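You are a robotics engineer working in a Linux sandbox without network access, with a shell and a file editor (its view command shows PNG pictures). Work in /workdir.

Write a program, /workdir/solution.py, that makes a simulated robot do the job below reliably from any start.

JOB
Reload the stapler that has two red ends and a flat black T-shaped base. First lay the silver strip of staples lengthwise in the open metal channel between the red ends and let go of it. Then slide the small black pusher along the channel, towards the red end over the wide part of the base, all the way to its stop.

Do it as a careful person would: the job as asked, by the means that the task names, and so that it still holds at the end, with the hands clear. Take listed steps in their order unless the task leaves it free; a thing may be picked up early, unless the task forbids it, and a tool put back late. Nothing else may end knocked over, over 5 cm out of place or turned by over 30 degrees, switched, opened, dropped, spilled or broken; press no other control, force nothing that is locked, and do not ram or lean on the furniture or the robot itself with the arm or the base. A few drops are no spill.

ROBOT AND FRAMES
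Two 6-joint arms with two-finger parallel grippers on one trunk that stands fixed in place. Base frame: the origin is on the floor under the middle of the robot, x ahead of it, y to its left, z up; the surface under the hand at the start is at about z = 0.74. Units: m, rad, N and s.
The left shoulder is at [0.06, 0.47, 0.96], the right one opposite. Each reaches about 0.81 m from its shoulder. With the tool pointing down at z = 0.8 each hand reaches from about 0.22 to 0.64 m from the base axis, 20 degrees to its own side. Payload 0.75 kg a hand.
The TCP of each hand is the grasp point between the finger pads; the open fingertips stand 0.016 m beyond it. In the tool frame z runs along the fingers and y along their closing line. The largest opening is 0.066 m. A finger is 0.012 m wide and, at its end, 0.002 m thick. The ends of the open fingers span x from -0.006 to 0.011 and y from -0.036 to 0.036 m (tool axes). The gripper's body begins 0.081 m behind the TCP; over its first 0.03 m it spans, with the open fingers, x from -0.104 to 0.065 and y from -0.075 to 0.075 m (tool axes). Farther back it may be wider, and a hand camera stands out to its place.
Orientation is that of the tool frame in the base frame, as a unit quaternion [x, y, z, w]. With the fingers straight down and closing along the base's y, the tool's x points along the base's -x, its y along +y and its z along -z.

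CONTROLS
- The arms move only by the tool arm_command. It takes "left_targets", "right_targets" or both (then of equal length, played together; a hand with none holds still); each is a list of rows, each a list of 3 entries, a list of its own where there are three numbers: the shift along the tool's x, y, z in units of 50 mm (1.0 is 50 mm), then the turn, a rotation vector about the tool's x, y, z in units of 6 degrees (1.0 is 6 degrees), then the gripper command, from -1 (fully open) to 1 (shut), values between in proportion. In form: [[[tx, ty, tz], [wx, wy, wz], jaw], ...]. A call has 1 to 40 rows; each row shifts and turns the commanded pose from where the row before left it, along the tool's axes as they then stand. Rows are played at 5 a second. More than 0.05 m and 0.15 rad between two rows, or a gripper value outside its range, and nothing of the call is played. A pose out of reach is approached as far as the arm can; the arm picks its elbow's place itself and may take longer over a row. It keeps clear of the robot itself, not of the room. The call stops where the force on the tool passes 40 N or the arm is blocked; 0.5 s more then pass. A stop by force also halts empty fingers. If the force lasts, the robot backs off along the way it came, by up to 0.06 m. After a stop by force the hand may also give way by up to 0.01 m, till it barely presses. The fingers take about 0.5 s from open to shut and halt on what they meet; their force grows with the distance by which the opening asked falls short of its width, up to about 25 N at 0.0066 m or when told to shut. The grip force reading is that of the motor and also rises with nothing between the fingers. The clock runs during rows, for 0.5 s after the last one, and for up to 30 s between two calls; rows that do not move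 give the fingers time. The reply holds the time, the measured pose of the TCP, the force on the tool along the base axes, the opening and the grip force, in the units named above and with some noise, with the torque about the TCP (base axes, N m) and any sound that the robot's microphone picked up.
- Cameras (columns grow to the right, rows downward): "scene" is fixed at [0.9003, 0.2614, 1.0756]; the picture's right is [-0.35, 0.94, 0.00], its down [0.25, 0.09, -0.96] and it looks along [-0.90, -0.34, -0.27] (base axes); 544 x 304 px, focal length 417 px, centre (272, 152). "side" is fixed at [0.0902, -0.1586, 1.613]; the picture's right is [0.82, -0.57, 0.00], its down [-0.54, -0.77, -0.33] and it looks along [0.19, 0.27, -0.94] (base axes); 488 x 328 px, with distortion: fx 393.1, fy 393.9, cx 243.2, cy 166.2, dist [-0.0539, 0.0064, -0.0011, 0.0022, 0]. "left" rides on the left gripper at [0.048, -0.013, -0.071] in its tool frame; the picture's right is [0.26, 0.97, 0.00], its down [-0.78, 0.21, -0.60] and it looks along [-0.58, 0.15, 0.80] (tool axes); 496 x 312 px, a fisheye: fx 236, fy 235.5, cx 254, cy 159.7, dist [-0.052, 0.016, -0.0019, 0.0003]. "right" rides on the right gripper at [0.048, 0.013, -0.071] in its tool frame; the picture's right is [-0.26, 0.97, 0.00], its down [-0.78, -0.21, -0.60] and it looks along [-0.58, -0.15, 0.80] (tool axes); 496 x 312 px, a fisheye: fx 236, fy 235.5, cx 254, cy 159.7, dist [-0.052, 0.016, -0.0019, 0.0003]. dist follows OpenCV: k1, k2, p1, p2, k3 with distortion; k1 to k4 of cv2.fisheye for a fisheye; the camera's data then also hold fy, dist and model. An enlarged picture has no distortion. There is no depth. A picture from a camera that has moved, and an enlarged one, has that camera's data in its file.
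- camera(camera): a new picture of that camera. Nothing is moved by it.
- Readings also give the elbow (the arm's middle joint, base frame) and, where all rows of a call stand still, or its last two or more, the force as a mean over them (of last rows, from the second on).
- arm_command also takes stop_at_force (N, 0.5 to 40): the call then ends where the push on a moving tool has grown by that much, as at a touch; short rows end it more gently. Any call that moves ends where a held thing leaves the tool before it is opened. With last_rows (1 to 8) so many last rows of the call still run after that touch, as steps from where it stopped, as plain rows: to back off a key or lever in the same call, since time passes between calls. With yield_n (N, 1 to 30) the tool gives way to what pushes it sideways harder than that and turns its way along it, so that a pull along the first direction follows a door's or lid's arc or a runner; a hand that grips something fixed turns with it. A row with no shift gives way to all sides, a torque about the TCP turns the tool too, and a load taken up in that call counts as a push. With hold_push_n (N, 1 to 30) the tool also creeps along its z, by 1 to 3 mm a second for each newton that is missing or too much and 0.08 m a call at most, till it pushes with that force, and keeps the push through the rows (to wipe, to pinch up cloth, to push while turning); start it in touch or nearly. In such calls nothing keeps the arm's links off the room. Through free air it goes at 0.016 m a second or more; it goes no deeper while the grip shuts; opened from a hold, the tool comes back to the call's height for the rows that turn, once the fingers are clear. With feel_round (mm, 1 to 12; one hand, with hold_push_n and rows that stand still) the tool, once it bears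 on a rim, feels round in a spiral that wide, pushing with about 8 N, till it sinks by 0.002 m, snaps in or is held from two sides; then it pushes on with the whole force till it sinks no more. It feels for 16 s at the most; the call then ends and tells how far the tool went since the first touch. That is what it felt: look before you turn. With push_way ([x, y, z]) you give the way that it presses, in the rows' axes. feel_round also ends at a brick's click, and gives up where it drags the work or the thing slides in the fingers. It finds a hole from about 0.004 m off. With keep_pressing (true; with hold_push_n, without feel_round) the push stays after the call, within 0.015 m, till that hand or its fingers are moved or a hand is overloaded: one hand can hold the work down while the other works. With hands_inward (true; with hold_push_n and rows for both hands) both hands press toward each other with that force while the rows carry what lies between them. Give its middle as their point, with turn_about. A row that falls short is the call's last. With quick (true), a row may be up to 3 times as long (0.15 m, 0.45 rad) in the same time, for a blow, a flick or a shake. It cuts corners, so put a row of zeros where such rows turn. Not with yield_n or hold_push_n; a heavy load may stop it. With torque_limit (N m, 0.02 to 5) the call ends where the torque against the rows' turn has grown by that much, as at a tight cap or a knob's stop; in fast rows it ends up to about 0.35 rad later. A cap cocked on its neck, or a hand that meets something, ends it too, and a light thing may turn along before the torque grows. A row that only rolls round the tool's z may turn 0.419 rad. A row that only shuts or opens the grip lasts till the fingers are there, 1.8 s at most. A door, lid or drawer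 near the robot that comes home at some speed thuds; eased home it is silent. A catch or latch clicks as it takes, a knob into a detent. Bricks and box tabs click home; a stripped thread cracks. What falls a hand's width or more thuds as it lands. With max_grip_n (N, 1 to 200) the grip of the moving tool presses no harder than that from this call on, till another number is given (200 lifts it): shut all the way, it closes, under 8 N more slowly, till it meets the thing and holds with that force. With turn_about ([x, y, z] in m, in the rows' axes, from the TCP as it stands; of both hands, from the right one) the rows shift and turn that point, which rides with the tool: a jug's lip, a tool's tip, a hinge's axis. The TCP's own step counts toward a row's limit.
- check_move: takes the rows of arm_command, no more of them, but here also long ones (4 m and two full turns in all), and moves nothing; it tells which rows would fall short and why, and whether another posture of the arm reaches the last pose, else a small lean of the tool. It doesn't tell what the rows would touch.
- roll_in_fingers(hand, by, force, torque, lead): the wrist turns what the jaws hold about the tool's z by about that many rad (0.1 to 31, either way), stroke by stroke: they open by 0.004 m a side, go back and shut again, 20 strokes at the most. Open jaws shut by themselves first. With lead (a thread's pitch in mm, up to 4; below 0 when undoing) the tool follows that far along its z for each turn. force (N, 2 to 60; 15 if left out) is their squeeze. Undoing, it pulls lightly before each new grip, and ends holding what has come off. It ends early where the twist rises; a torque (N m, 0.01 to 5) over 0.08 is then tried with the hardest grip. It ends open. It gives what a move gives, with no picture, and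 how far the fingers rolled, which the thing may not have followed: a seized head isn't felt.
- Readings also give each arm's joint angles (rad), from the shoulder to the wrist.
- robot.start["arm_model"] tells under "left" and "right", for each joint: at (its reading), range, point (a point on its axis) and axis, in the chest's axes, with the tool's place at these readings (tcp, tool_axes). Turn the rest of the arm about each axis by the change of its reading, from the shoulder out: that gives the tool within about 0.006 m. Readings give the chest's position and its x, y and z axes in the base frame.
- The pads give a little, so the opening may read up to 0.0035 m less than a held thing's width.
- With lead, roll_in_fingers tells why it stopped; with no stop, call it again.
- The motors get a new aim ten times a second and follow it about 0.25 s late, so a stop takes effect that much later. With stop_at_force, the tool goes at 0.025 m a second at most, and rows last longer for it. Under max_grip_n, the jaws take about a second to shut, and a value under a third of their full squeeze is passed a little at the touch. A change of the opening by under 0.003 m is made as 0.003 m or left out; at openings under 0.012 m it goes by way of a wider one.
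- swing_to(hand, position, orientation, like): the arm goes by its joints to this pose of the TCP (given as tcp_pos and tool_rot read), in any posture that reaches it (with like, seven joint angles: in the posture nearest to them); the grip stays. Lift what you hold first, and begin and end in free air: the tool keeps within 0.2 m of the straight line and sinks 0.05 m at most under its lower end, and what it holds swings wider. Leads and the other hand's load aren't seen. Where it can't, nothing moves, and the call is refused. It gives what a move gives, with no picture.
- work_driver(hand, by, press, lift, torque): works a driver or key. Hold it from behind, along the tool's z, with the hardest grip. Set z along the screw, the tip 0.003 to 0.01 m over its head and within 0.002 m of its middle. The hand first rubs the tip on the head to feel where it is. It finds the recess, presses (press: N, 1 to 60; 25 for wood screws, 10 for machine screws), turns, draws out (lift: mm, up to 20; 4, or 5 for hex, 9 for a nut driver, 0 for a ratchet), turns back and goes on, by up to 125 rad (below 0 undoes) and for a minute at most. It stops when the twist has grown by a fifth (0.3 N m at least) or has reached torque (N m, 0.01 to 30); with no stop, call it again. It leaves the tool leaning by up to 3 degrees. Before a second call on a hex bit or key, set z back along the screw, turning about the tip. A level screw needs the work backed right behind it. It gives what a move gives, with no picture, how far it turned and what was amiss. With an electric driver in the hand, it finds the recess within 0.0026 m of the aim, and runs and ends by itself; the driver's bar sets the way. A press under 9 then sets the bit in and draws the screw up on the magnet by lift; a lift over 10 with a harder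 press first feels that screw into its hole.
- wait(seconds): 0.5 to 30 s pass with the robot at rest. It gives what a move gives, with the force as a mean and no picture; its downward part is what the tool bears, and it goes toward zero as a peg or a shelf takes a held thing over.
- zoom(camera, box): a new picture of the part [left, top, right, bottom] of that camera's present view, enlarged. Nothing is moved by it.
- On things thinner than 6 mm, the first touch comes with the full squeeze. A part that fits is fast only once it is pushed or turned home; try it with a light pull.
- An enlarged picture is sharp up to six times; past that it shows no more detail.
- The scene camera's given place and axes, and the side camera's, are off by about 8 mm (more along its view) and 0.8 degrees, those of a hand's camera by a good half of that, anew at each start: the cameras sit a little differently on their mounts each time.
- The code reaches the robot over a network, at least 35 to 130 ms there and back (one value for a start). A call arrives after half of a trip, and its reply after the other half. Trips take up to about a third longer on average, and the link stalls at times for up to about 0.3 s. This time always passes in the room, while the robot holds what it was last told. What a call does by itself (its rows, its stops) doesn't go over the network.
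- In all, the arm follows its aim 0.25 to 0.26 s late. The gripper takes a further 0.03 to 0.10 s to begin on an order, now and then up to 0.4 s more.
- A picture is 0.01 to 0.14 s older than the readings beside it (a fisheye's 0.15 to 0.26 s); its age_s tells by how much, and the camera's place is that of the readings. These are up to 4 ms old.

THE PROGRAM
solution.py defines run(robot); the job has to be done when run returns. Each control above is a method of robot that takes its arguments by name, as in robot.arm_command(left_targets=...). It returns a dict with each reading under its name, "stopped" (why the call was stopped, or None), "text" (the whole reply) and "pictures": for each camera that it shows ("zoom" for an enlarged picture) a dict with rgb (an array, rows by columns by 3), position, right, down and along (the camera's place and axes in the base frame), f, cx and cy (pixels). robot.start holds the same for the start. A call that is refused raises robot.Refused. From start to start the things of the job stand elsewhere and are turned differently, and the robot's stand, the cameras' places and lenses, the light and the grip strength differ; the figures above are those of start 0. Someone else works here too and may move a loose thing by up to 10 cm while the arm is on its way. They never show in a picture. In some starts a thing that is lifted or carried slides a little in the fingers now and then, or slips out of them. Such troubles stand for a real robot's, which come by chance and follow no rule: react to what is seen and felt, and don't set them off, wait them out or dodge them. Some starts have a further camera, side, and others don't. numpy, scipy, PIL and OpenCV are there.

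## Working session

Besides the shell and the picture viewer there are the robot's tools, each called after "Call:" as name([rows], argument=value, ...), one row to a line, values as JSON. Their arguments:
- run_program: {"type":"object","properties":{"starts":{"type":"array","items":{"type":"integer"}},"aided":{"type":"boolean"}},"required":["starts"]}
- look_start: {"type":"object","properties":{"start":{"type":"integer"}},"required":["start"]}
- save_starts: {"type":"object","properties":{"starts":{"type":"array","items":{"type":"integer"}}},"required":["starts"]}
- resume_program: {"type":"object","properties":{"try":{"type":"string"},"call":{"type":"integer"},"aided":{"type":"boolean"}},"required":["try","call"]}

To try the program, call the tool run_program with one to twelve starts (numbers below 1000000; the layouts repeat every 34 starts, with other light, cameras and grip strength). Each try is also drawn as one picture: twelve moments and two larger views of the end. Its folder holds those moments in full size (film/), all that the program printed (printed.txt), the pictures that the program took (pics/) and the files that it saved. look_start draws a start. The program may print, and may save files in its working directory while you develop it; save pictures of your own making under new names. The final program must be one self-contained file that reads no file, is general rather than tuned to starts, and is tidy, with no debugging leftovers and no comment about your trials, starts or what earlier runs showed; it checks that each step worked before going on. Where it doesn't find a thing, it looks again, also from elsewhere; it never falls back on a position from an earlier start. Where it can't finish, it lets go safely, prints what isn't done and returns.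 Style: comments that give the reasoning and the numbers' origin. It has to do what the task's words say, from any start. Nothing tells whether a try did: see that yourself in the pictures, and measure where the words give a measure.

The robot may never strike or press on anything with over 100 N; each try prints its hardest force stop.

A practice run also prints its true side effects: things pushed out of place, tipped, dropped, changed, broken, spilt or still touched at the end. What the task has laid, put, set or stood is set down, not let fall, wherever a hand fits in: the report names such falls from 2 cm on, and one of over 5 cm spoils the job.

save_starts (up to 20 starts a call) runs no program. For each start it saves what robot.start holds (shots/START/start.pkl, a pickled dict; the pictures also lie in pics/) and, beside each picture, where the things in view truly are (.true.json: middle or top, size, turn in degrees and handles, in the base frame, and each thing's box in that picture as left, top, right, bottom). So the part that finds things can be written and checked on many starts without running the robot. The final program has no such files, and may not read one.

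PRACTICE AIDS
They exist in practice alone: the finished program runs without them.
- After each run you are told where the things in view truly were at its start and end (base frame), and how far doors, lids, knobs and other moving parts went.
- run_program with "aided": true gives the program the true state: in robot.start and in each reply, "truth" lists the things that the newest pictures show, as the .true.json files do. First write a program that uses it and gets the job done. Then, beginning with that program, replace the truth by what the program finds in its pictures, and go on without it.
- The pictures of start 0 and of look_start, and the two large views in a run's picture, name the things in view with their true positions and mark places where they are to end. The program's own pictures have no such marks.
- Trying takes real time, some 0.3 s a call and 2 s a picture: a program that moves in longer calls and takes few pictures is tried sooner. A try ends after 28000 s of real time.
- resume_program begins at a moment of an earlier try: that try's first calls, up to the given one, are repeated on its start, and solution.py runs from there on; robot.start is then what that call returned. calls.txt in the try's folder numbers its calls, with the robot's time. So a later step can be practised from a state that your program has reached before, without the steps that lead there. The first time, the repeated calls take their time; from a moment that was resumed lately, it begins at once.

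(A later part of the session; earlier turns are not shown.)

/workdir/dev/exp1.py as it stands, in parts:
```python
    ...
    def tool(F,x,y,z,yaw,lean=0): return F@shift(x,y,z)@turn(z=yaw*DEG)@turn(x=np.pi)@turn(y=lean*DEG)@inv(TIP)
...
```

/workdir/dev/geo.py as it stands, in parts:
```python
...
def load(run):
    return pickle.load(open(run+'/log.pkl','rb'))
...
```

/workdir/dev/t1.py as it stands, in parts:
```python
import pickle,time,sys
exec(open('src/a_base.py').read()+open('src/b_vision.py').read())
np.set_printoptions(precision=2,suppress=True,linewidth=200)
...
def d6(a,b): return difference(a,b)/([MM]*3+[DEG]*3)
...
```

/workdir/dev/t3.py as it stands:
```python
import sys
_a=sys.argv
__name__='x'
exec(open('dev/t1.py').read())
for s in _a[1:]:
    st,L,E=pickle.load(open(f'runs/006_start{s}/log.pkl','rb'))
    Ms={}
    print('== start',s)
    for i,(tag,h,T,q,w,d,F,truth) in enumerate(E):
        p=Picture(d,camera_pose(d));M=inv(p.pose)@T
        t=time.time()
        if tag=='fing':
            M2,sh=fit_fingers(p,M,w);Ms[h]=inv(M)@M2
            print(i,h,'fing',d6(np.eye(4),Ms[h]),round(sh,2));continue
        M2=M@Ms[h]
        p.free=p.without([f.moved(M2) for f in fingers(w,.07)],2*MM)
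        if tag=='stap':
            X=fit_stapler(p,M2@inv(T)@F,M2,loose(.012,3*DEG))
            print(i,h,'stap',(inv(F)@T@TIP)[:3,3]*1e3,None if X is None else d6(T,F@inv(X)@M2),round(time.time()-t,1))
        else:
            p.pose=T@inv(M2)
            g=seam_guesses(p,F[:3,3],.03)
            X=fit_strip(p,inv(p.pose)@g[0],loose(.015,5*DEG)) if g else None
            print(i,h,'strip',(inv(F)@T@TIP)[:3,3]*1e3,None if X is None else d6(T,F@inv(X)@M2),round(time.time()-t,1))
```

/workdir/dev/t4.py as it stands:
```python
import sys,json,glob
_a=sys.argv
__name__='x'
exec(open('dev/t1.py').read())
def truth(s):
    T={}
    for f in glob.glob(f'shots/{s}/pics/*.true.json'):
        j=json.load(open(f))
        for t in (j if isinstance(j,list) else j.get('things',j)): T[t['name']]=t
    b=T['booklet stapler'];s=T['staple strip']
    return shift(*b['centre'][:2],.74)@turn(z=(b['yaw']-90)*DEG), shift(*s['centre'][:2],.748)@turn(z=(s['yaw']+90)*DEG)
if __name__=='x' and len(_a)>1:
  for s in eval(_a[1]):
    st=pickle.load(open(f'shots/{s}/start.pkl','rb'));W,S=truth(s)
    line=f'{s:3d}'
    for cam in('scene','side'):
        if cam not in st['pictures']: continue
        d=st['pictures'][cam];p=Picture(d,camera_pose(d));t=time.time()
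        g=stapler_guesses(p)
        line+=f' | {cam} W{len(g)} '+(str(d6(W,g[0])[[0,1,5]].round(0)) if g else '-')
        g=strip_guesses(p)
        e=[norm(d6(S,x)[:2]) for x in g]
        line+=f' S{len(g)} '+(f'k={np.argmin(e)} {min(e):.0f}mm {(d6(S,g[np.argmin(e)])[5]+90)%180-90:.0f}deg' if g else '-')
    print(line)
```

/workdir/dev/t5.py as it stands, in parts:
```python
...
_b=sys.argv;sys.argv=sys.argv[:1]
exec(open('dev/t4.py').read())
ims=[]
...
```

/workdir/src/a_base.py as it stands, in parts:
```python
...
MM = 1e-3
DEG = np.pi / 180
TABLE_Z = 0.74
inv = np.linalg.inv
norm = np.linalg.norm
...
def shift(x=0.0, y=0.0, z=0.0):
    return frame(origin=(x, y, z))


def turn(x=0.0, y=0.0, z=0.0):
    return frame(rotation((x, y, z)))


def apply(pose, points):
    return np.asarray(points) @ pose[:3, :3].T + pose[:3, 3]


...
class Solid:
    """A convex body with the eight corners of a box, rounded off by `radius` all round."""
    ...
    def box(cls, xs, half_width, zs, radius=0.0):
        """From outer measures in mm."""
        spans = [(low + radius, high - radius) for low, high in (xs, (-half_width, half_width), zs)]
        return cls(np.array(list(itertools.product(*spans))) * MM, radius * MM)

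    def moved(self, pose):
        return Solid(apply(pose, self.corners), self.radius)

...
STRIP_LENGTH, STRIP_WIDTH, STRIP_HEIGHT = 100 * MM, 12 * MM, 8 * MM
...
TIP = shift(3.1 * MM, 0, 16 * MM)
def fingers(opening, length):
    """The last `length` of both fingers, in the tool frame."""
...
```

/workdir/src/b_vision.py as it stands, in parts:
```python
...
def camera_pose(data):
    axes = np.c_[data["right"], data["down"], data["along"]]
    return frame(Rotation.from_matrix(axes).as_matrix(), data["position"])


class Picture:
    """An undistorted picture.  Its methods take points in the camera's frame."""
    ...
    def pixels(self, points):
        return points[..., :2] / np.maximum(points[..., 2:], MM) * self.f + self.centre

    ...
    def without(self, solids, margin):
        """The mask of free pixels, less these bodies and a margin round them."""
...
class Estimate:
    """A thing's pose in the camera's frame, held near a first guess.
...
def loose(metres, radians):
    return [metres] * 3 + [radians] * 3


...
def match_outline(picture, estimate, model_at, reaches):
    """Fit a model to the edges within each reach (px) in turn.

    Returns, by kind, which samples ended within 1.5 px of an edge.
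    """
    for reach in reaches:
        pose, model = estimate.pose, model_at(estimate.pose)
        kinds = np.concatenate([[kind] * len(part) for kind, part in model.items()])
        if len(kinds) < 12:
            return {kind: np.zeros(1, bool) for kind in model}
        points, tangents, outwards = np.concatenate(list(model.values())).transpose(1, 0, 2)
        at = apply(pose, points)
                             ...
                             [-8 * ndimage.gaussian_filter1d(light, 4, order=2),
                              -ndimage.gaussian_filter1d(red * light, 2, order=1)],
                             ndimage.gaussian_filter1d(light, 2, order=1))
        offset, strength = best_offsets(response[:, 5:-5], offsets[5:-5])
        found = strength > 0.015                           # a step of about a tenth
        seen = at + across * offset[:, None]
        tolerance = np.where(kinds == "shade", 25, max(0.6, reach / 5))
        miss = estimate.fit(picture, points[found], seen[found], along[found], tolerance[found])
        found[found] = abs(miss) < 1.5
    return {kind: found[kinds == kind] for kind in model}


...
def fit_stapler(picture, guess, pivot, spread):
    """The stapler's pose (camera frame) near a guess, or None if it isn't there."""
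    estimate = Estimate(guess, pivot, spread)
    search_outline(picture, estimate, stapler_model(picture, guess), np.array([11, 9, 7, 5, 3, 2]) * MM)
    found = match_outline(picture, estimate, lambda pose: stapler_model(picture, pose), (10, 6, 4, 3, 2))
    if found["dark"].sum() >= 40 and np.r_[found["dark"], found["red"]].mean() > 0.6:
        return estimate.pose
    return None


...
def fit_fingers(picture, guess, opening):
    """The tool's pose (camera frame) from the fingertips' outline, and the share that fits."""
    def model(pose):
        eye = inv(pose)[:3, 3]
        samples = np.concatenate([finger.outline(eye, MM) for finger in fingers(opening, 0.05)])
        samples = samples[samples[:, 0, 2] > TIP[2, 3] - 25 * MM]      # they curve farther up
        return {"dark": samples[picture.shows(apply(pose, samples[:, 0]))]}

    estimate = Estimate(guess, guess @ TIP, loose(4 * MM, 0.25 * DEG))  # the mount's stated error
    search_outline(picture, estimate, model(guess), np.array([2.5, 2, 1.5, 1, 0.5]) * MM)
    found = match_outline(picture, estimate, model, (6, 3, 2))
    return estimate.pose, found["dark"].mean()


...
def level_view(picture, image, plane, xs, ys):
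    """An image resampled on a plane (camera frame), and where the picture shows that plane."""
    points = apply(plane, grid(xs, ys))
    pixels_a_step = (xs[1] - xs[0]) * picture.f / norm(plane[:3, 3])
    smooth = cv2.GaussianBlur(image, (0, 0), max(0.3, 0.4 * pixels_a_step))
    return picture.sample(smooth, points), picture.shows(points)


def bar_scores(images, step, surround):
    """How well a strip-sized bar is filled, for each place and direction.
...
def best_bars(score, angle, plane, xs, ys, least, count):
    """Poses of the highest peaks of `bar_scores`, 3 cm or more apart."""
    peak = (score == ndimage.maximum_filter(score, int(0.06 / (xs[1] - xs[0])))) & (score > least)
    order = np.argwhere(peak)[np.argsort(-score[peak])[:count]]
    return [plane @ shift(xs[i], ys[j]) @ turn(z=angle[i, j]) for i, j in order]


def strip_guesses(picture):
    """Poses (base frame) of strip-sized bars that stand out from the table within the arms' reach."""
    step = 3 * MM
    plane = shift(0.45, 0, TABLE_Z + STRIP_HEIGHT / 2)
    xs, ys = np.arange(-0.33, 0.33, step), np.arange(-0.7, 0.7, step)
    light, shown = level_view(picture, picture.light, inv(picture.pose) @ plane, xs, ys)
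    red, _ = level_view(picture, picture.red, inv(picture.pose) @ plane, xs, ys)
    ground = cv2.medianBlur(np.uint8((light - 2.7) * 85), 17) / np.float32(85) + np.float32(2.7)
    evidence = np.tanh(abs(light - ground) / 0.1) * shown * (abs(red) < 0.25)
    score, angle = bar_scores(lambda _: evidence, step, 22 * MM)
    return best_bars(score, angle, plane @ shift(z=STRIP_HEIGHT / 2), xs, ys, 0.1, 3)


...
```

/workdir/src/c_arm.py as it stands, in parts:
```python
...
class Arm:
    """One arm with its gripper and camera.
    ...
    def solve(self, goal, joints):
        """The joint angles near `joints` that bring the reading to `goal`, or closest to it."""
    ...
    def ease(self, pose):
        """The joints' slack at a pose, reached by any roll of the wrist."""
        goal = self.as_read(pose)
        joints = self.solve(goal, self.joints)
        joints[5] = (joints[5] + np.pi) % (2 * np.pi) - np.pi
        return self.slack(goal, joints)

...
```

View /workdir/dev/m1.png

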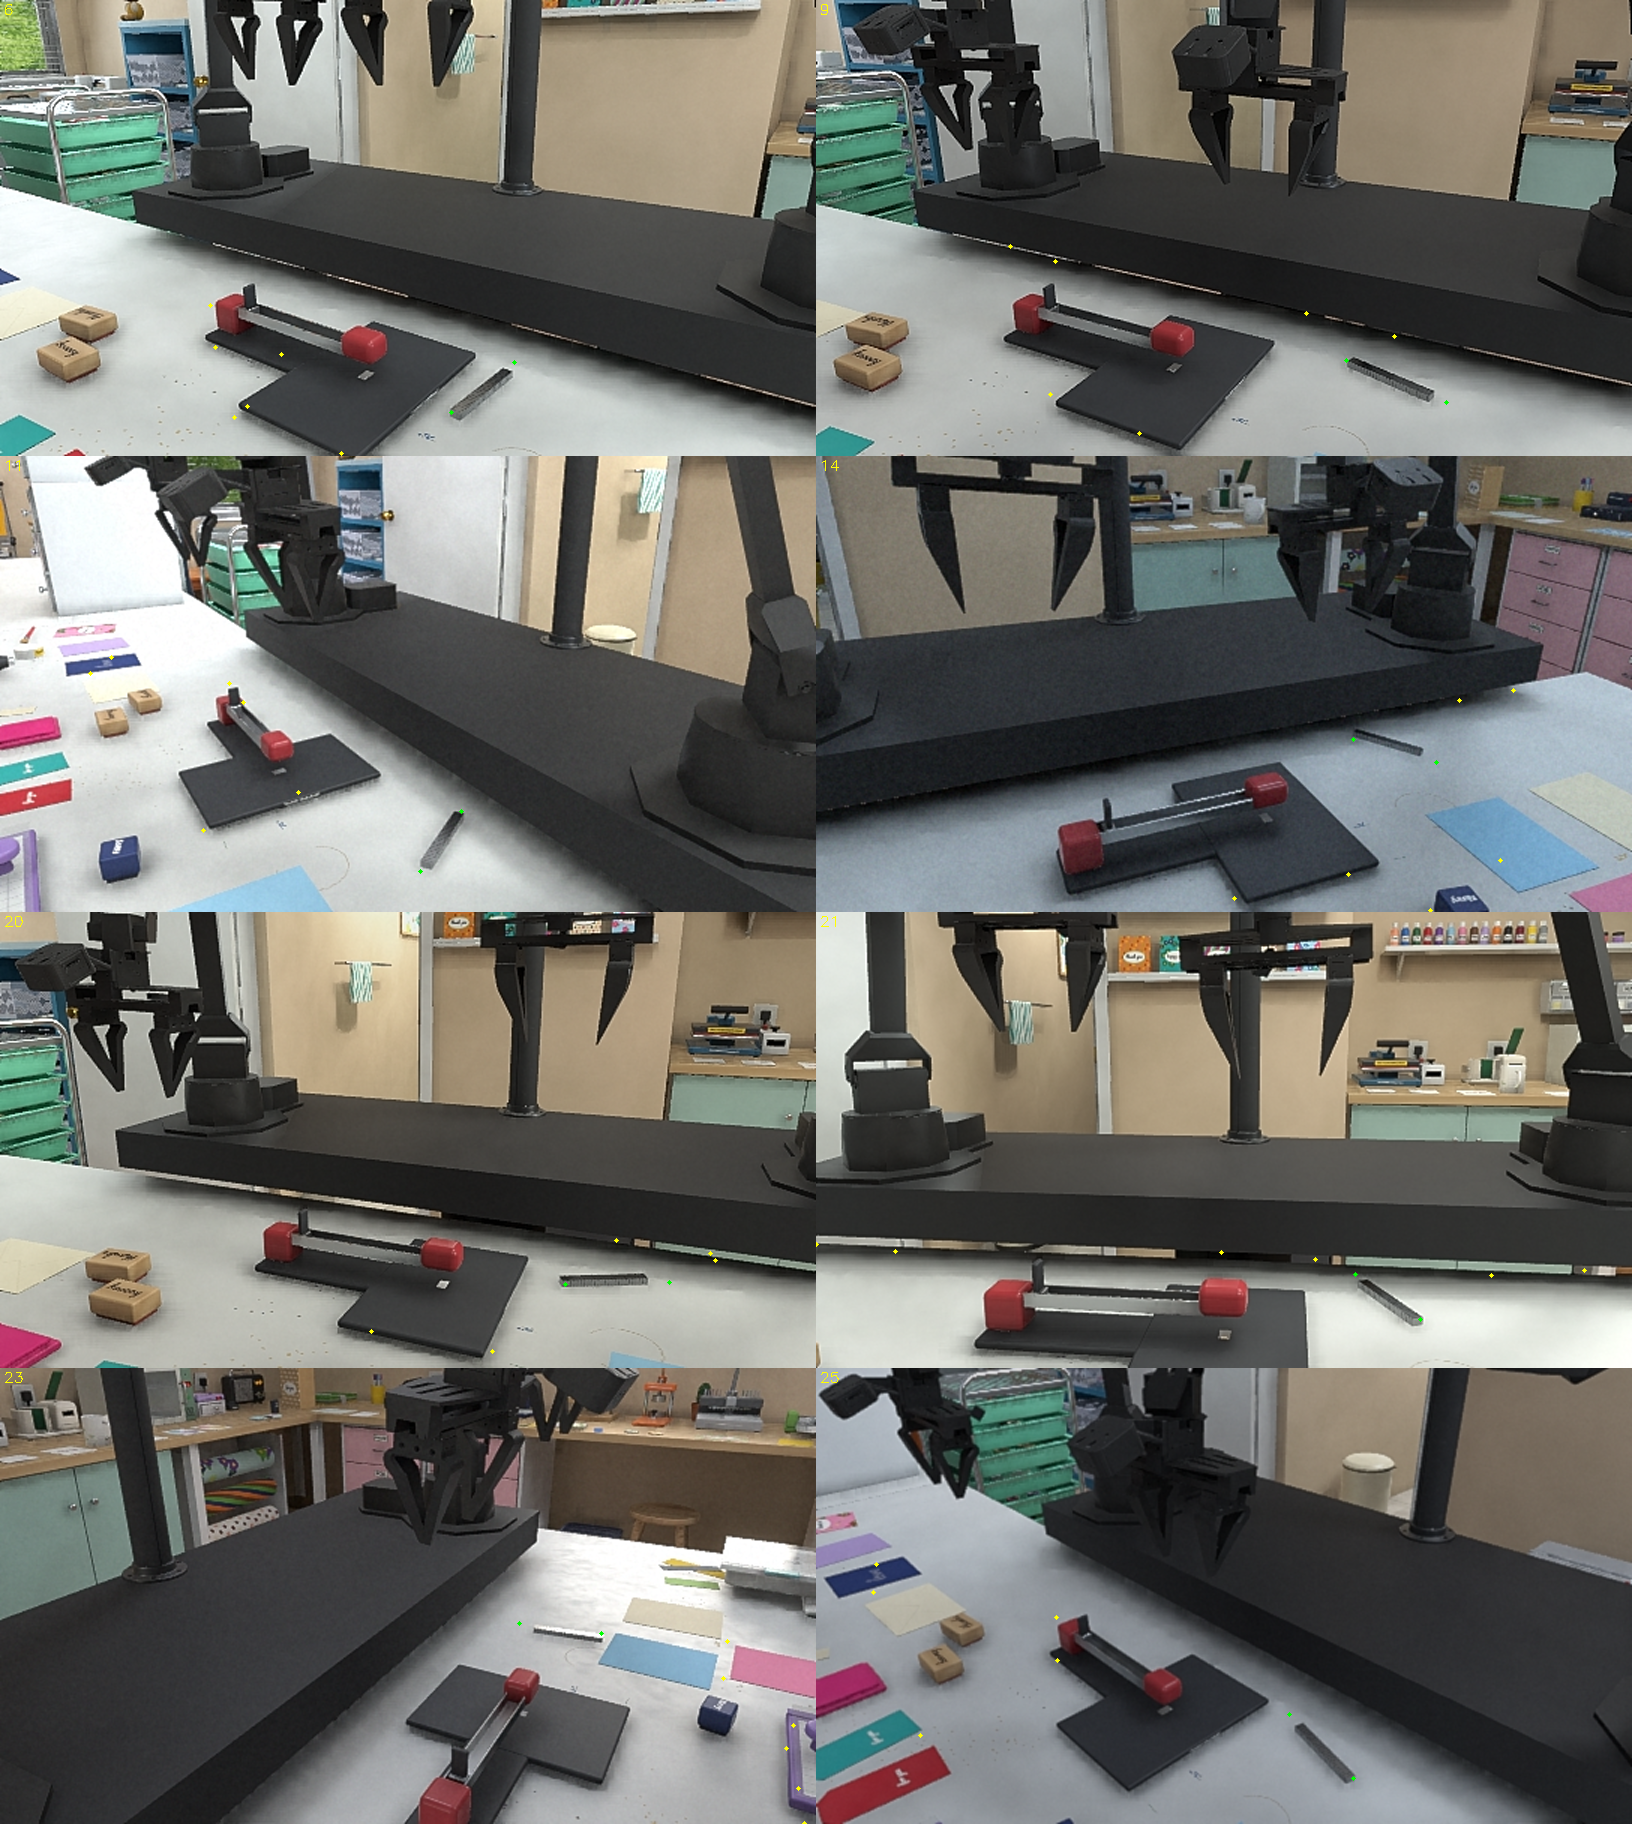

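```bash
cd /workdir && cat > dev/t6.py <<'EOF'
import sys
_b=sys.argv;sys.argv=sys.argv[:1]
exec(open('dev/t4.py').read())
def sg(picture,sat,med,sur):
    step = 3 * MM
    plane = shift(0.45, 0, TABLE_Z + STRIP_HEIGHT / 2)
    xs, ys = np.arange(-0.33, 0.33, step), np.arange(-0.7, 0.7, step)
    light, shown = level_view(picture, picture.light, inv(picture.pose) @ plane, xs, ys)
    red, _ = level_view(picture, picture.red, inv(picture.pose) @ plane, xs, ys)
    ground = cv2.medianBlur(np.uint8((light - 2.7) * 85), med) / np.float32(85) + np.float32(2.7)
    evidence = np.tanh(abs(light - ground) / sat) * shown * (abs(red) < 0.25)
    score, angle = bar_scores(lambda _: evidence, step, sur * MM)
    return best_bars(score, angle, plane @ shift(z=STRIP_HEIGHT / 2), xs, ys, 0.0, 6)
D=[]
for s in range(40):
    st=pickle.load(open(f'shots/{s}/start.pkl','rb'));W,S=truth(s)
    D.append((S,[Picture(st['pictures'][c],camera_pose(st['pictures'][c])) for c in('scene','side')]))
for par in [(.5,17,22),(.5,25,22),(.5,25,28),(1,25,25),(.3,25,28)]:
    for c in(0,1):
        r=''
        for S,ps in D:
            g=sg(ps[c],*par);e=[norm(d6(S,x)[:2])<50 for x in g]
            r+=str(e.index(True)) if any(e) else '-'
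        print(par,c,r)
EOF
time python3 dev/t6.py
```

```text
(0.5, 17, 22) 0 0000002000110040000010002000000100010000
(0.5, 17, 22) 1 -2-----------4-3-------21-3---40-2---1--
(0.5, 25, 22) 0 000000-002110030000020000200000100010000
(0.5, 25, 22) 1 -------------4---------35-25--40-2---1--
(0.5, 25, 28) 0 000000-012120030000002000100000200020000
(0.5, 25, 28) 1 -------------4---------44-35--50-3---4--
(1, 25, 25) 0 000010-011110010000000000100001300020000
(1, 25, 25) 1 -------------------------------0--------
(0.3, 25, 28) 0 010010-00-1300-000004-000200100000020000
(0.3, 25, 28) 1 3------------0-1-------11-013510-1-3-1--
real	2m13.865s
user	2m56.730s
sys	0m10.590s
```

```bash
cd /workdir && python3 - <<'EOF'
s=open('dev/t6.py').read()
s=s.replace("""    evidence = np.tanh(abs(light - ground) / sat) * shown * (abs(red) < 0.25)
""","""    low,high=ndimage.minimum_filter(ground,7),ndimage.maximum_filter(ground,7)
    evidence = np.tanh(abs(light - light.clip(low,high)) / sat) * shown * (abs(red) < 0.25)*(low>np.percentile(ground[shown],70)-0.6)
""").replace("[(.5,17,22),(.5,25,22),(.5,25,28),(1,25,25),(.3,25,28)]","[(.3,17,22),(.3,23,25)]")
open('dev/t6.py','w').write(s)
EOF
time python3 dev/t6.py
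```

```text
(0.3, 17, 22) 0 0000001001000100101000001000000000000000
(0.3, 17, 22) 1 3014---12-52-0-0-1----201-00140021-15005
(0.3, 23, 25) 0 0000000000000000000000000000001000010000
(0.3, 23, 25) 1 202----22-43-0-2-25---310-01020030-43024
real	0m56.628s
user	1m14.683s
sys	0m4.805s
```

```bash
cd /workdir && cat > dev/t7.py <<'EOF'
import sys
_b=sys.argv;sys.argv=sys.argv[:1]
exec(open('dev/t4.py').read());exec(open('src/c_arm.py').read())
class Rb: pass
seen=set()
for s in range(34):
    r=Rb();r.start=pickle.load(open(f'shots/{s}/start.pkl','rb'));W,S=truth(s)
    k=tuple((W[:2,3]*50).round())
    if k in seen: continue
    seen.add(k)
    a=Arm(r,'left')
    if s==0: print(a.limits,a.pivots)
    out=f'{s:2d} {W[:2,3]} '
    for yaw,sg in((180,1),(0,-1)):
        for lean in(10,15,20,25,30):
            P=W@shift(-.015,0,.07)@turn(z=yaw*DEG)@turn(x=np.pi)@turn(y=sg*lean*DEG)@inv(TIP)
            out+=f'{a.ease(P):5.2f} '
        q=a.solve(P,a.joints);q[5]=(q[5]+np.pi)%(2*np.pi)-np.pi
        out+=str(q)+'|'
    print(out)
EOF
python3 dev/t7.py
```

```text
[[-3.05 -1.82  0.03 -3.05 -1.83 -3.05]
 [ 3.05  1.22  3.11  3.05  2.2   3.05]] [[0.06 0.47 0.91]
 [0.06 0.47 0.96]
 [0.17 0.32 1.2 ]
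 [0.29 0.16 1.22]
 [0.35 0.08 1.23]
 [0.35 0.08 1.12]]
 0 [ 0.34 -0.05]  0.29  0.36  0.41  0.45  0.48 [0.99 0.74 1.34 0.46 0.67 2.25]| 0.26  0.34  0.39  0.44  0.47 [ 0.99  0.75  1.31  0.45  0.68 -0.87]|
 1 [ 0.34 -0.1 ] -1.00  0.09  0.21  0.28  0.33 [1.04 0.89 1.05 0.37 0.78 2.4 ]|-1.00  0.01  0.18  0.26  0.32 [ 1.04  0.91  1.    0.36  0.8  -0.72]|
 2 [ 0.39 -0.05]  0.12  0.22  0.29  0.35  0.38 [0.91 0.84 1.15 0.45 0.78 2.22]| 0.05  0.19  0.27  0.33  0.37 [ 0.92  0.85  1.11  0.44  0.8  -0.9 ]|
 5 [0.34 0.  ]  0.47  0.52  0.55  0.58  0.60 [0.93 0.62 1.57 0.57 0.59 2.08]| 0.45  0.50  0.54  0.57  0.59 [ 0.94  0.63  1.55  0.55  0.61 -1.03]|
15 [ 0.42 -0.06] -1.00 -1.00 -1.00 -1.00 -1.00 [0.83 1.41 0.01 0.51 1.68 1.68]|-1.00 -1.00 -1.00 -1.00 -1.00 [ 0.84  1.41  0.01  0.51  1.68 -1.45]|
18 [0.39 0.  ]  0.36  0.41  0.45  0.49  0.51 [0.85 0.71 1.39 0.54 0.7  2.06]| 0.34  0.40  0.44  0.48  0.50 [ 0.86  0.72  1.37  0.52  0.71 -1.06]|
```

```bash
cd /workdir && cat > dev/t8.py <<'EOF'
import sys
_b=sys.argv;sys.argv=sys.argv[:1]
exec(open('dev/t4.py').read())
HAND=[Solid.box((-22,20),75,(-111,-81)),Solid.box((-104,-20),30,(-140,-81)),Solid.box((20,65),30,(-111,-71))]
PLATE=Solid.box((-100,180),560,(770,835))
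ims=[]
for s in range(40):
    st=pickle.load(open(f'shots/{s}/start.pkl','rb'))
    d=st['pictures']['scene'];p=Picture(d,camera_pose(d))
    for h in('left','right'):
        T=inv(p.pose)@tool(st,h)
        px=p.pixels(apply(T,np.concatenate([x.corners for x in HAND]+[[[0,0,.02]]])))
        lo=px.min(0).astype(int)-12;hi=px.max(0).astype(int)+12
        if lo[0]<0 or lo[1]<-8 or hi[0]>d['rgb'].shape[1]: continue
        lo=lo.clip(0);k=390/max(hi-lo)
        im=cv2.resize(d['rgb'][lo[1]:hi[1],lo[0]:hi[0],::-1],None,fx=k,fy=k,interpolation=cv2.INTER_CUBIC)
        im=(255*(im/255)**.6).astype(np.uint8)
        for b in HAND+fingers(.066,.097):
            q=((p.pixels(apply(T,b.corners))-lo+.5)*k).astype(int)
            for i,j in Solid.EDGES: cv2.line(im,q[i],q[j],(0,255,255),1)
        ims.append(cv2.copyMakeBorder(im,0,400-im.shape[0],0,400-im.shape[1],0))
print(len(ims));ims=ims[:12]
while len(ims)%4: ims.append(ims[0]*0)
cv2.imwrite('dev/m1.png',np.vstack([np.hstack(ims[i:i+4]) for i in range(0,len(ims),4)]))
EOF
python3 dev/t8.py
```

```text
25
```

View /workdir/dev/m1.png

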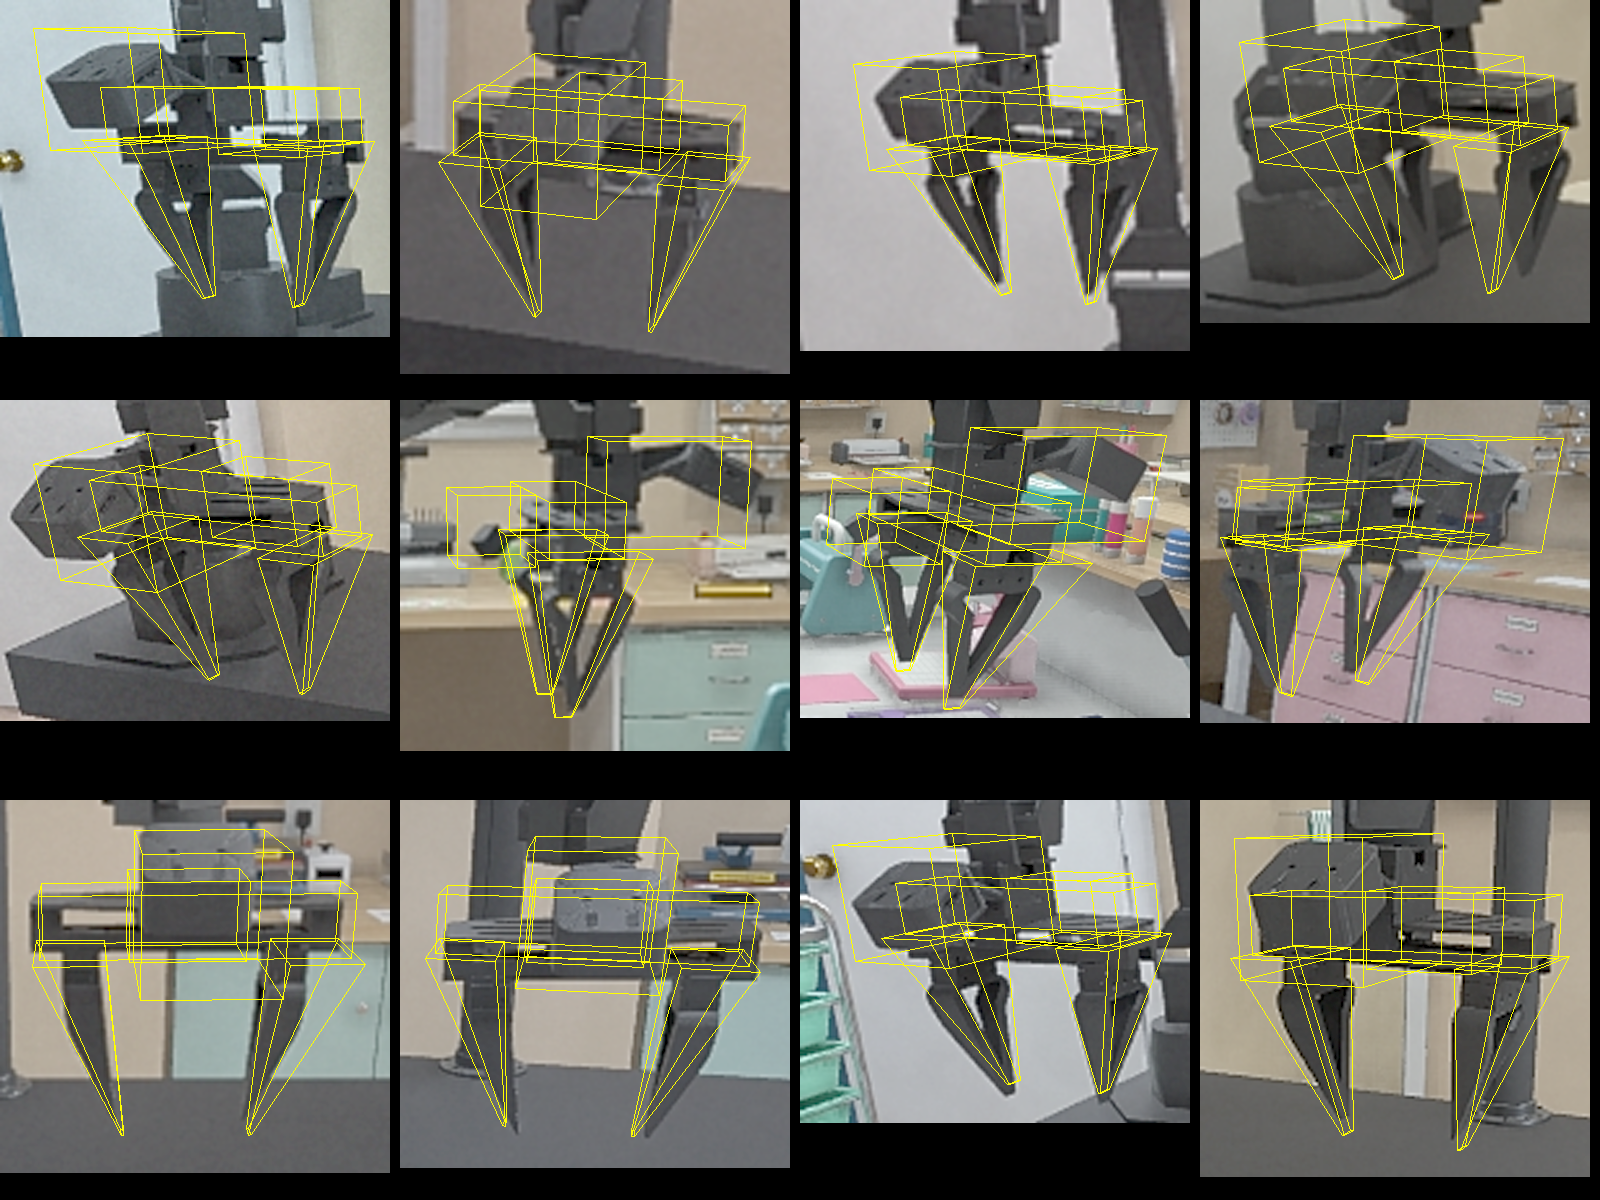

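```bash
cd /workdir && cat > dev/t9.py <<'EOF'
import sys
__name__='x'
exec(open('dev/t1.py').read())
last={}
of=Estimate.fit
def fit(self,picture,points,seen,tangents,tol):
    m=of(self,picture,points,seen,tangents,tol);last['v']=(picture.pixels(apply(self.pose,points)),picture.pixels(seen),m);return m
Estimate.fit=fit
def draw(d,p,k=1.6):
    im=d['rgb'][:,:,::-1].copy();im[p.free<.5,0]=120;im=cv2.resize(im,None,fx=k,fy=k,interpolation=cv2.INTER_CUBIC)
    for a,b,m in zip(*last['v']):
        A=((a+.5)*k*16).astype(int);B=((a+5*(b-a)+.5)*k*16).astype(int)
        cv2.circle(im,A,16,(0,255,0),-1,cv2.LINE_AA,4);cv2.line(im,A,B,(0,255,255),1,cv2.LINE_AA,4)
    return im
out=[]
for s,i in((8,11),(15,0),(8,8),(15,8)):
    st,L,E=pickle.load(open(f'runs/006_start{s}/log.pkl','rb'))
    tag,h,T,q,w,d,F,truth=E[i]
    p=Picture(d,camera_pose(d));M=inv(p.pose)@T
    if tag=='fing': print(fit_fingers(p,M,w)[1])
    else:
        p0=Picture(E[0][5],camera_pose(E[0][5]));M0=inv(p0.pose)@E[0][2];M2=M@inv(M0)@fit_fingers(p0,M0,w)[0]
        p.free=p.without([f.moved(M2) for f in fingers(w,.07)],2*MM)
        fit_stapler(p,M2@inv(T)@F,M2,loose(.012,3*DEG))
    out.append(draw(d,p))
cv2.imwrite('dev/m1.png',np.vstack([np.hstack(out[:2]),np.hstack(out[2:])]))
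EOF
python3 dev/t9.py
```

```text
0.6936936936936937
0.6991869918699187
```

View /workdir/dev/m1.png

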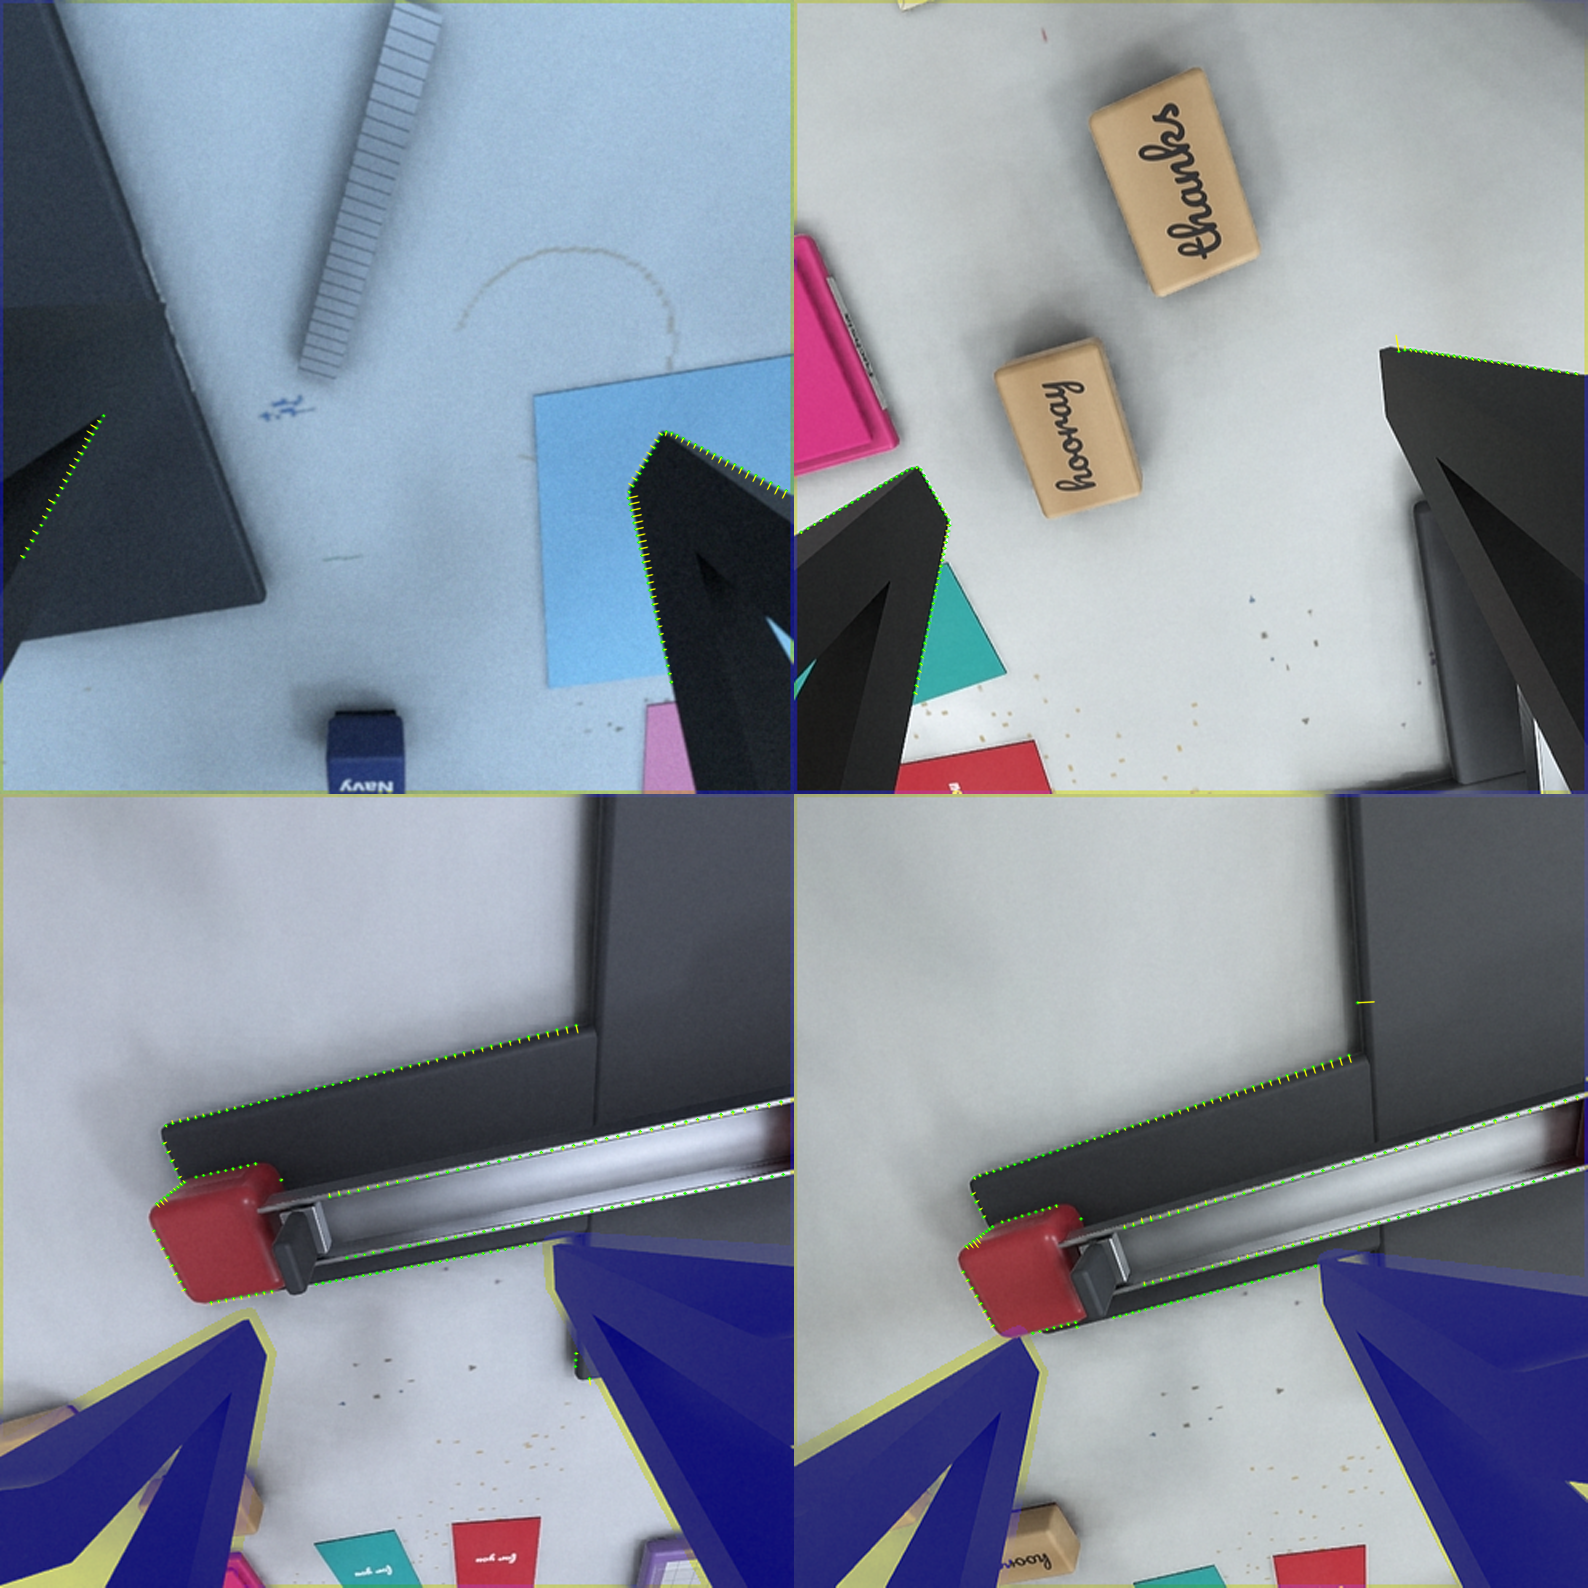

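```bash
cd /workdir && python3 - <<'EOF'
s=open('src/b_vision.py').read()
s=s.replace("""    Returns, by kind, which samples ended within 1.5 px of an edge.""","""    Returns, by kind, which samples ended on an edge, well within the last reach.""")
s=s.replace("found[found] = abs(miss) < 1.5","found[found] = abs(miss) < reach - 0.5")
s=s.replace("(10, 6, 4, 3, 2))","(10, 6, 4, 3, 3))")
s=s.replace("""np.array([2.5, 2, 1.5, 1, 0.5]) * MM)
    found = match_outline(picture, estimate, model, (6, 3, 2))""","""np.array([3, 2.5, 2, 1.5, 1, 1, 0.5]) * MM)
    found = match_outline(picture, estimate, model, (16, 10, 6, 3, 2))""")
s=s.replace("""    ground = cv2.medianBlur(np.uint8((light - 2.7) * 85), 17) / np.float32(85) + np.float32(2.7)
    evidence = np.tanh(abs(light - ground) / 0.1) * shown * (abs(red) < 0.25)
    score, angle = bar_scores(lambda _: evidence, step, 22 * MM)
    return best_bars(score, angle, plane @ shift(z=STRIP_HEIGHT / 2), xs, ys, 0.1, 3)""",
"""    # A median over 7 cm wipes out the strip.  Evidence is what is grey, lies on light ground and
    # is darker or lighter than any ground near it, which leaves out the edges of large things.
    ground = cv2.medianBlur(np.uint8((light - 2.7) * 85), 23) / np.float32(85) + np.float32(2.7)
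    low, high = ndimage.minimum_filter(ground, 7), ndimage.maximum_filter(ground, 7)
    evidence = np.tanh(abs(light - light.clip(low, high)) / 0.3)
    evidence *= shown & (abs(red) < 0.25) & (low > np.percentile(ground[shown], 70) - 0.6)
    score, angle = bar_scores(lambda _: evidence, step, 25 * MM)
    return best_bars(score, angle, plane @ shift(z=STRIP_HEIGHT / 2), xs, ys, 0.01, 4)""")
open('src/b_vision.py','w').write(s)
EOF
python3 dev/t3.py 8 15 | cut -c1-100; python3 dev/t1.py | cut -c1-130 | head -19
```

```text
== start 8
0 right fing [-0.79  0.9   4.07 -0.04  0.01  0.05] 0.88
1 right stap [-19.72  -0.31 149.1 ] [-0.09  1.59 -1.73 -0.33 -0.99  3.32] 0.2
2 right stap [-20.12   1.96  90.  ] [ 0.1   1.63 -2.31 -0.46 -1.    3.3 ] 0.2
3 right stap [-19.75  -0.02  74.21] [-0.28  1.68 -1.77 -0.61 -1.06  3.43] 0.2
4 right stap [-21.8   -0.36  77.  ] [ 0.17  3.66 -2.01 -0.45 -1.05  3.36] 0.2
5 right stap [-20.23  -0.27 110.41] [-1.31  1.48 -1.9  -0.58 -1.56  3.12] 0.2
6 right stap [-20.36  -1.25 110.5 ] [-0.06  1.83 -0.68 -0.3  -0.41  3.39] 0.2
7 right stap [-70.44  -0.5  140.  ] [-0.57  2.57  0.32 -0.63 -0.75  3.32] 0.2
8 right stap [-70.1   -0.23 105.39] None 0.2
9 right stap [-39.87  -0.56 104.39] [-0.49  3.61 -0.72 -1.19 -0.75  3.2 ] 0.2
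10 right stap [-69.47   0.1  105.1 ] None 0.2
11 left fing [ 6.52 -0.66 -7.15 -0.02 -0.01  0.02] 0.69
12 left strip [  0.29  -0.45 129.71] [-1.98  6.35  4.57  0.96  2.11  3.02] 0.2
13 left strip [-0.25 -0.08 70.1 ] [-1.56  6.33  4.67  1.22  2.    3.25] 0.2
14 left strip [-0.46  0.57 39.99] [-0.94  7.35  4.64  0.92  1.99  3.26] 0.2
15 left stap [100.61   1.57 139.62] [-0.48 11.83  3.78  1.05  2.57  2.12] 0.2
== start 15
0 right fing [-2.47 -5.32  2.32  0.12 -0.01 -0.2 ] 0.9
1 right stap [-20.79  -0.79 146.52] [-2.16 -1.92 -1.28  3.14  3.83  0.78] 0.2
2 right stap [-20.01  -0.58  89.62] [-1.29 -2.13  1.25  3.07  3.54  0.05] 0.2
3 right stap [-20.51   0.03  74.2 ] [-0.72 -2.26  2.13  2.93  3.47 -0.1 ] 0.2
4 right stap [-21.09  -0.2   77.49] [-1.49 -2.39  0.78  3.01  3.44 -0.09] 0.2
5 right stap [-19.34  -0.35 110.41] [ 1.06 -3.41  0.53  2.33  3.13 -0.34] 0.2
6 right stap [-20.1   -0.8  109.53] [-2.52 -2.23  1.37  3.88  4.05  0.97] 0.2
7 right stap [-71.03  -0.07 139.69] [-2.95 -0.82  2.28  3.03  3.34  0.01] 0.2
8 right stap [-70.26  -0.32 105.69] None 0.2
9 right stap [-40.35   0.43 104.3 ] [-1.09 -0.77  1.33  2.62  3.61 -0.23] 0.2
10 right stap [-70.18   0.21 105.5 ] None 0.2
11 left fing [ 2.97 -1.38 -6.87 -0.08 -0.01  0.1 ] 0.85
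12 left strip [ -0.44   0.88 128.41] [ 0.47 -2.02 -1.65  0.52 -0.81 -4.29] 0.2
13 left strip [-0.21  0.25 69.2 ] [ 0.6  -4.34  1.35  0.28 -1.93 -4.46] 0.2
14 left strip [-0.16  0.24 39.29] [ 0.65 -3.2   1.26  0.3  -1.93 -4.41] 0.1
5 fing [ 4.07  0.56 -4.    0.02 -0.01 -0.04] 1.0 0.1 stap [-1.13  4.88  0.06  0.82 -1.69 -0.74] 0.2
6 fing [ 4.03  0.54 -4.07  0.03 -0.   -0.07] 1.0 0.2 stap [-1.17  5.43  0.17  0.72 -1.68 -0.67] 0.2
7 fing [ 4.    0.82 -3.75  0.03 -0.01 -0.06] 1.0 0.1 stap [-1.61  6.    0.38  0.5  -1.52 -0.53] 0.2
8 fing [ 4.04  0.79 -3.78  0.05 -0.   -0.11] 0.99 0.1 stap [-1.66  6.19  0.11  0.38 -1.57 -0.49] 0.2
9 fing [ 3.94  0.69 -3.86  0.03 -0.01 -0.06] 0.99 0.1 stap [-1.56  6.5   0.59  0.5  -1.56 -0.49] 0.2
10 fing [ 3.88  0.67 -4.12  0.01 -0.01 -0.01] 0.85 0.2 stap [-1.73 -3.46  0.96  0.63 -1.61 -0.5 ] 0.1
11 fing [ 4.2   0.53 -3.77  0.02  0.   -0.03] 0.94 0.1 stap [-2.57 13.92  0.64 -1.06 -1.22 -0.93] 0.2
12 fing [ 4.29  0.5  -3.8   0.01  0.01 -0.03] 0.89 0.1 stap [12.14 10.94 12.62 -0.25  5.03 -1.83] 0.1
13 fing [ 3.92  0.49 -3.64  0.02 -0.01 -0.04] 0.99 0.1 stap None 0.2
14 fing [ 3.99  0.47 -3.7   0.03  0.   -0.08] 0.99 0.1 stap None 0.1
15 fing [ 3.79  0.49 -3.66  0.03 -0.01 -0.05] 1.0 0.1 stap [-1.94  5.59  0.1   0.74 -0.95 -0.69] 0.2
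16 fing [ 3.82  0.45 -3.8   0.05 -0.   -0.1 ] 1.0 0.1 stap None 0.1
17 fing [ 3.78  0.46 -3.87  0.03 -0.01 -0.05] 1.0 0.1 stap None 0.1
18 fing [ 3.83  0.32 -3.97  0.05 -0.   -0.1 ] 0.99 0.1 stap None 0.1
19 fing [ 3.92  0.62 -3.7   0.02 -0.01 -0.04] 0.97 0.1 stap [-3.55  6.4   0.22  1.53 -0.42 -0.01] 0.2
20 fing [ 3.99  0.59 -3.77  0.04  0.   -0.08] 1.0 0.1 stap [-3.6   7.67  1.01  1.1  -0.29  0.17] 0.1
21 fing [ 3.68  0.75 -3.58  0.03 -0.01 -0.05] 0.93 0.1 stap [-1.19  6.09 -1.23  0.24 -1.64 -0.64] 0.2
22 fing [ 3.75  0.76 -3.67  0.04 -0.   -0.09] 0.84 0.1 stap [-1.61  5.86 -1.11  0.45 -1.76 -0.53] 0.2
25 fing [ 2.43  0.21 -1.02  0.01 -0.01 -0.  ] 1.0 0.1 stap [-0.97  8.45 -3.02  0.49 -1.46 -0.53] 0.2
```

```bash
cd /workdir && cat > dev/viz.py <<'EOF'
last={}
_of=Estimate.fit
def _fit(self,picture,points,seen,tangents,tol):
    m=_of(self,picture,points,seen,tangents,tol);last['v']=(picture.pixels(apply(self.pose,points)),picture.pixels(seen),m);last['pose']=self.pose;return m
Estimate.fit=_fit
_mo=match_outline
def match_outline(picture,estimate,model_at,reaches):
    f=_mo(picture,estimate,model_at,reaches);last['found']={k:(int(v.sum()),len(v)) for k,v in f.items()}
    last['model']={k:picture.pixels(apply(estimate.pose,v[:,0])) for k,v in model_at(estimate.pose).items()};return f
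def draw(d,p,k=1.6,label=''):
    im=d['rgb'][:,:,::-1].copy();im[p.free<.5,0]=120;im=cv2.resize(im,None,fx=k,fy=k,interpolation=cv2.INTER_CUBIC)
    for kind,px in last.pop('model',{}).items():
        for a in px: cv2.circle(im,((a+.5)*k*16).astype(int),20,(255,0,255) if kind!='shade' else (255,255,0),-1,cv2.LINE_AA,4)
    for a,b,m in zip(*last.pop('v',([],[],[]))):
        A=((a+.5)*k*16).astype(int);B=((a+5*(b-a)+.5)*k*16).astype(int)
        cv2.circle(im,A,20,(0,255,0),-1,cv2.LINE_AA,4);cv2.line(im,A,B,(0,255,255),1,cv2.LINE_AA,4)
    cv2.putText(im,label+' '+str(last.pop('found','')).replace("'",'').replace(' ',''),(3,14),0,.42,(0,255,255))
    return im
def sheet(ims,nc,f='dev/m1.png'):
    H=max(i.shape[0] for i in ims);W=max(i.shape[1] for i in ims)
    ims=[cv2.copyMakeBorder(i,0,H-i.shape[0],0,W-i.shape[1],0) for i in ims]
    while len(ims)%nc: ims.append(ims[0]*0)
    cv2.imwrite(f,np.vstack([np.hstack(ims[i:i+nc]) for i in range(0,len(ims),nc)]))
EOF
cat > dev/t9.py <<'EOF'
__name__='x'
exec(open('dev/t1.py').read());exec(open('dev/viz.py').read())
out=[]
for s,i in((8,8),(15,8)):
    st,L,E=pickle.load(open(f'runs/006_start{s}/log.pkl','rb'))
    tag,h,T,q,w,d,F,truth=E[i]
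    p=Picture(d,camera_pose(d));M=inv(p.pose)@T
    p0=Picture(E[0][5],camera_pose(E[0][5]));M0=inv(p0.pose)@E[0][2];M2=M@inv(M0)@fit_fingers(p0,M0,w)[0]
    p.free=p.without([f.moved(M2) for f in fingers(w,.07)],2*MM)
    fit_stapler(p,M2@inv(T)@F,M2,loose(.012,3*DEG))
    out.append(draw(d,p,1.05))
L=pickle.load(open('runs/004_start0/log.pkl','rb'));W=shift(.34,-.05,.74)@turn(z=90*DEG)
for i in(10,12,13,16):
    h='right';d=L[i][1]['pictures']['zoom'];p=Picture(d,camera_pose(d));T=tool(L[i][2],h);M=inv(p.pose)@T;w=L[i][2][h+'_grip_width']
    M2,sh=fit_fingers(p,M,w);p.free=p.without([f.moved(M2) for f in fingers(w,.07)],2*MM)
    fit_stapler(p,inv(p.pose)@W,M,loose(.012,3*DEG));out.append(draw(d,p,1.05))
sheet(out,3)
EOF
python3 dev/t9.py
```

```text
(no output)
```

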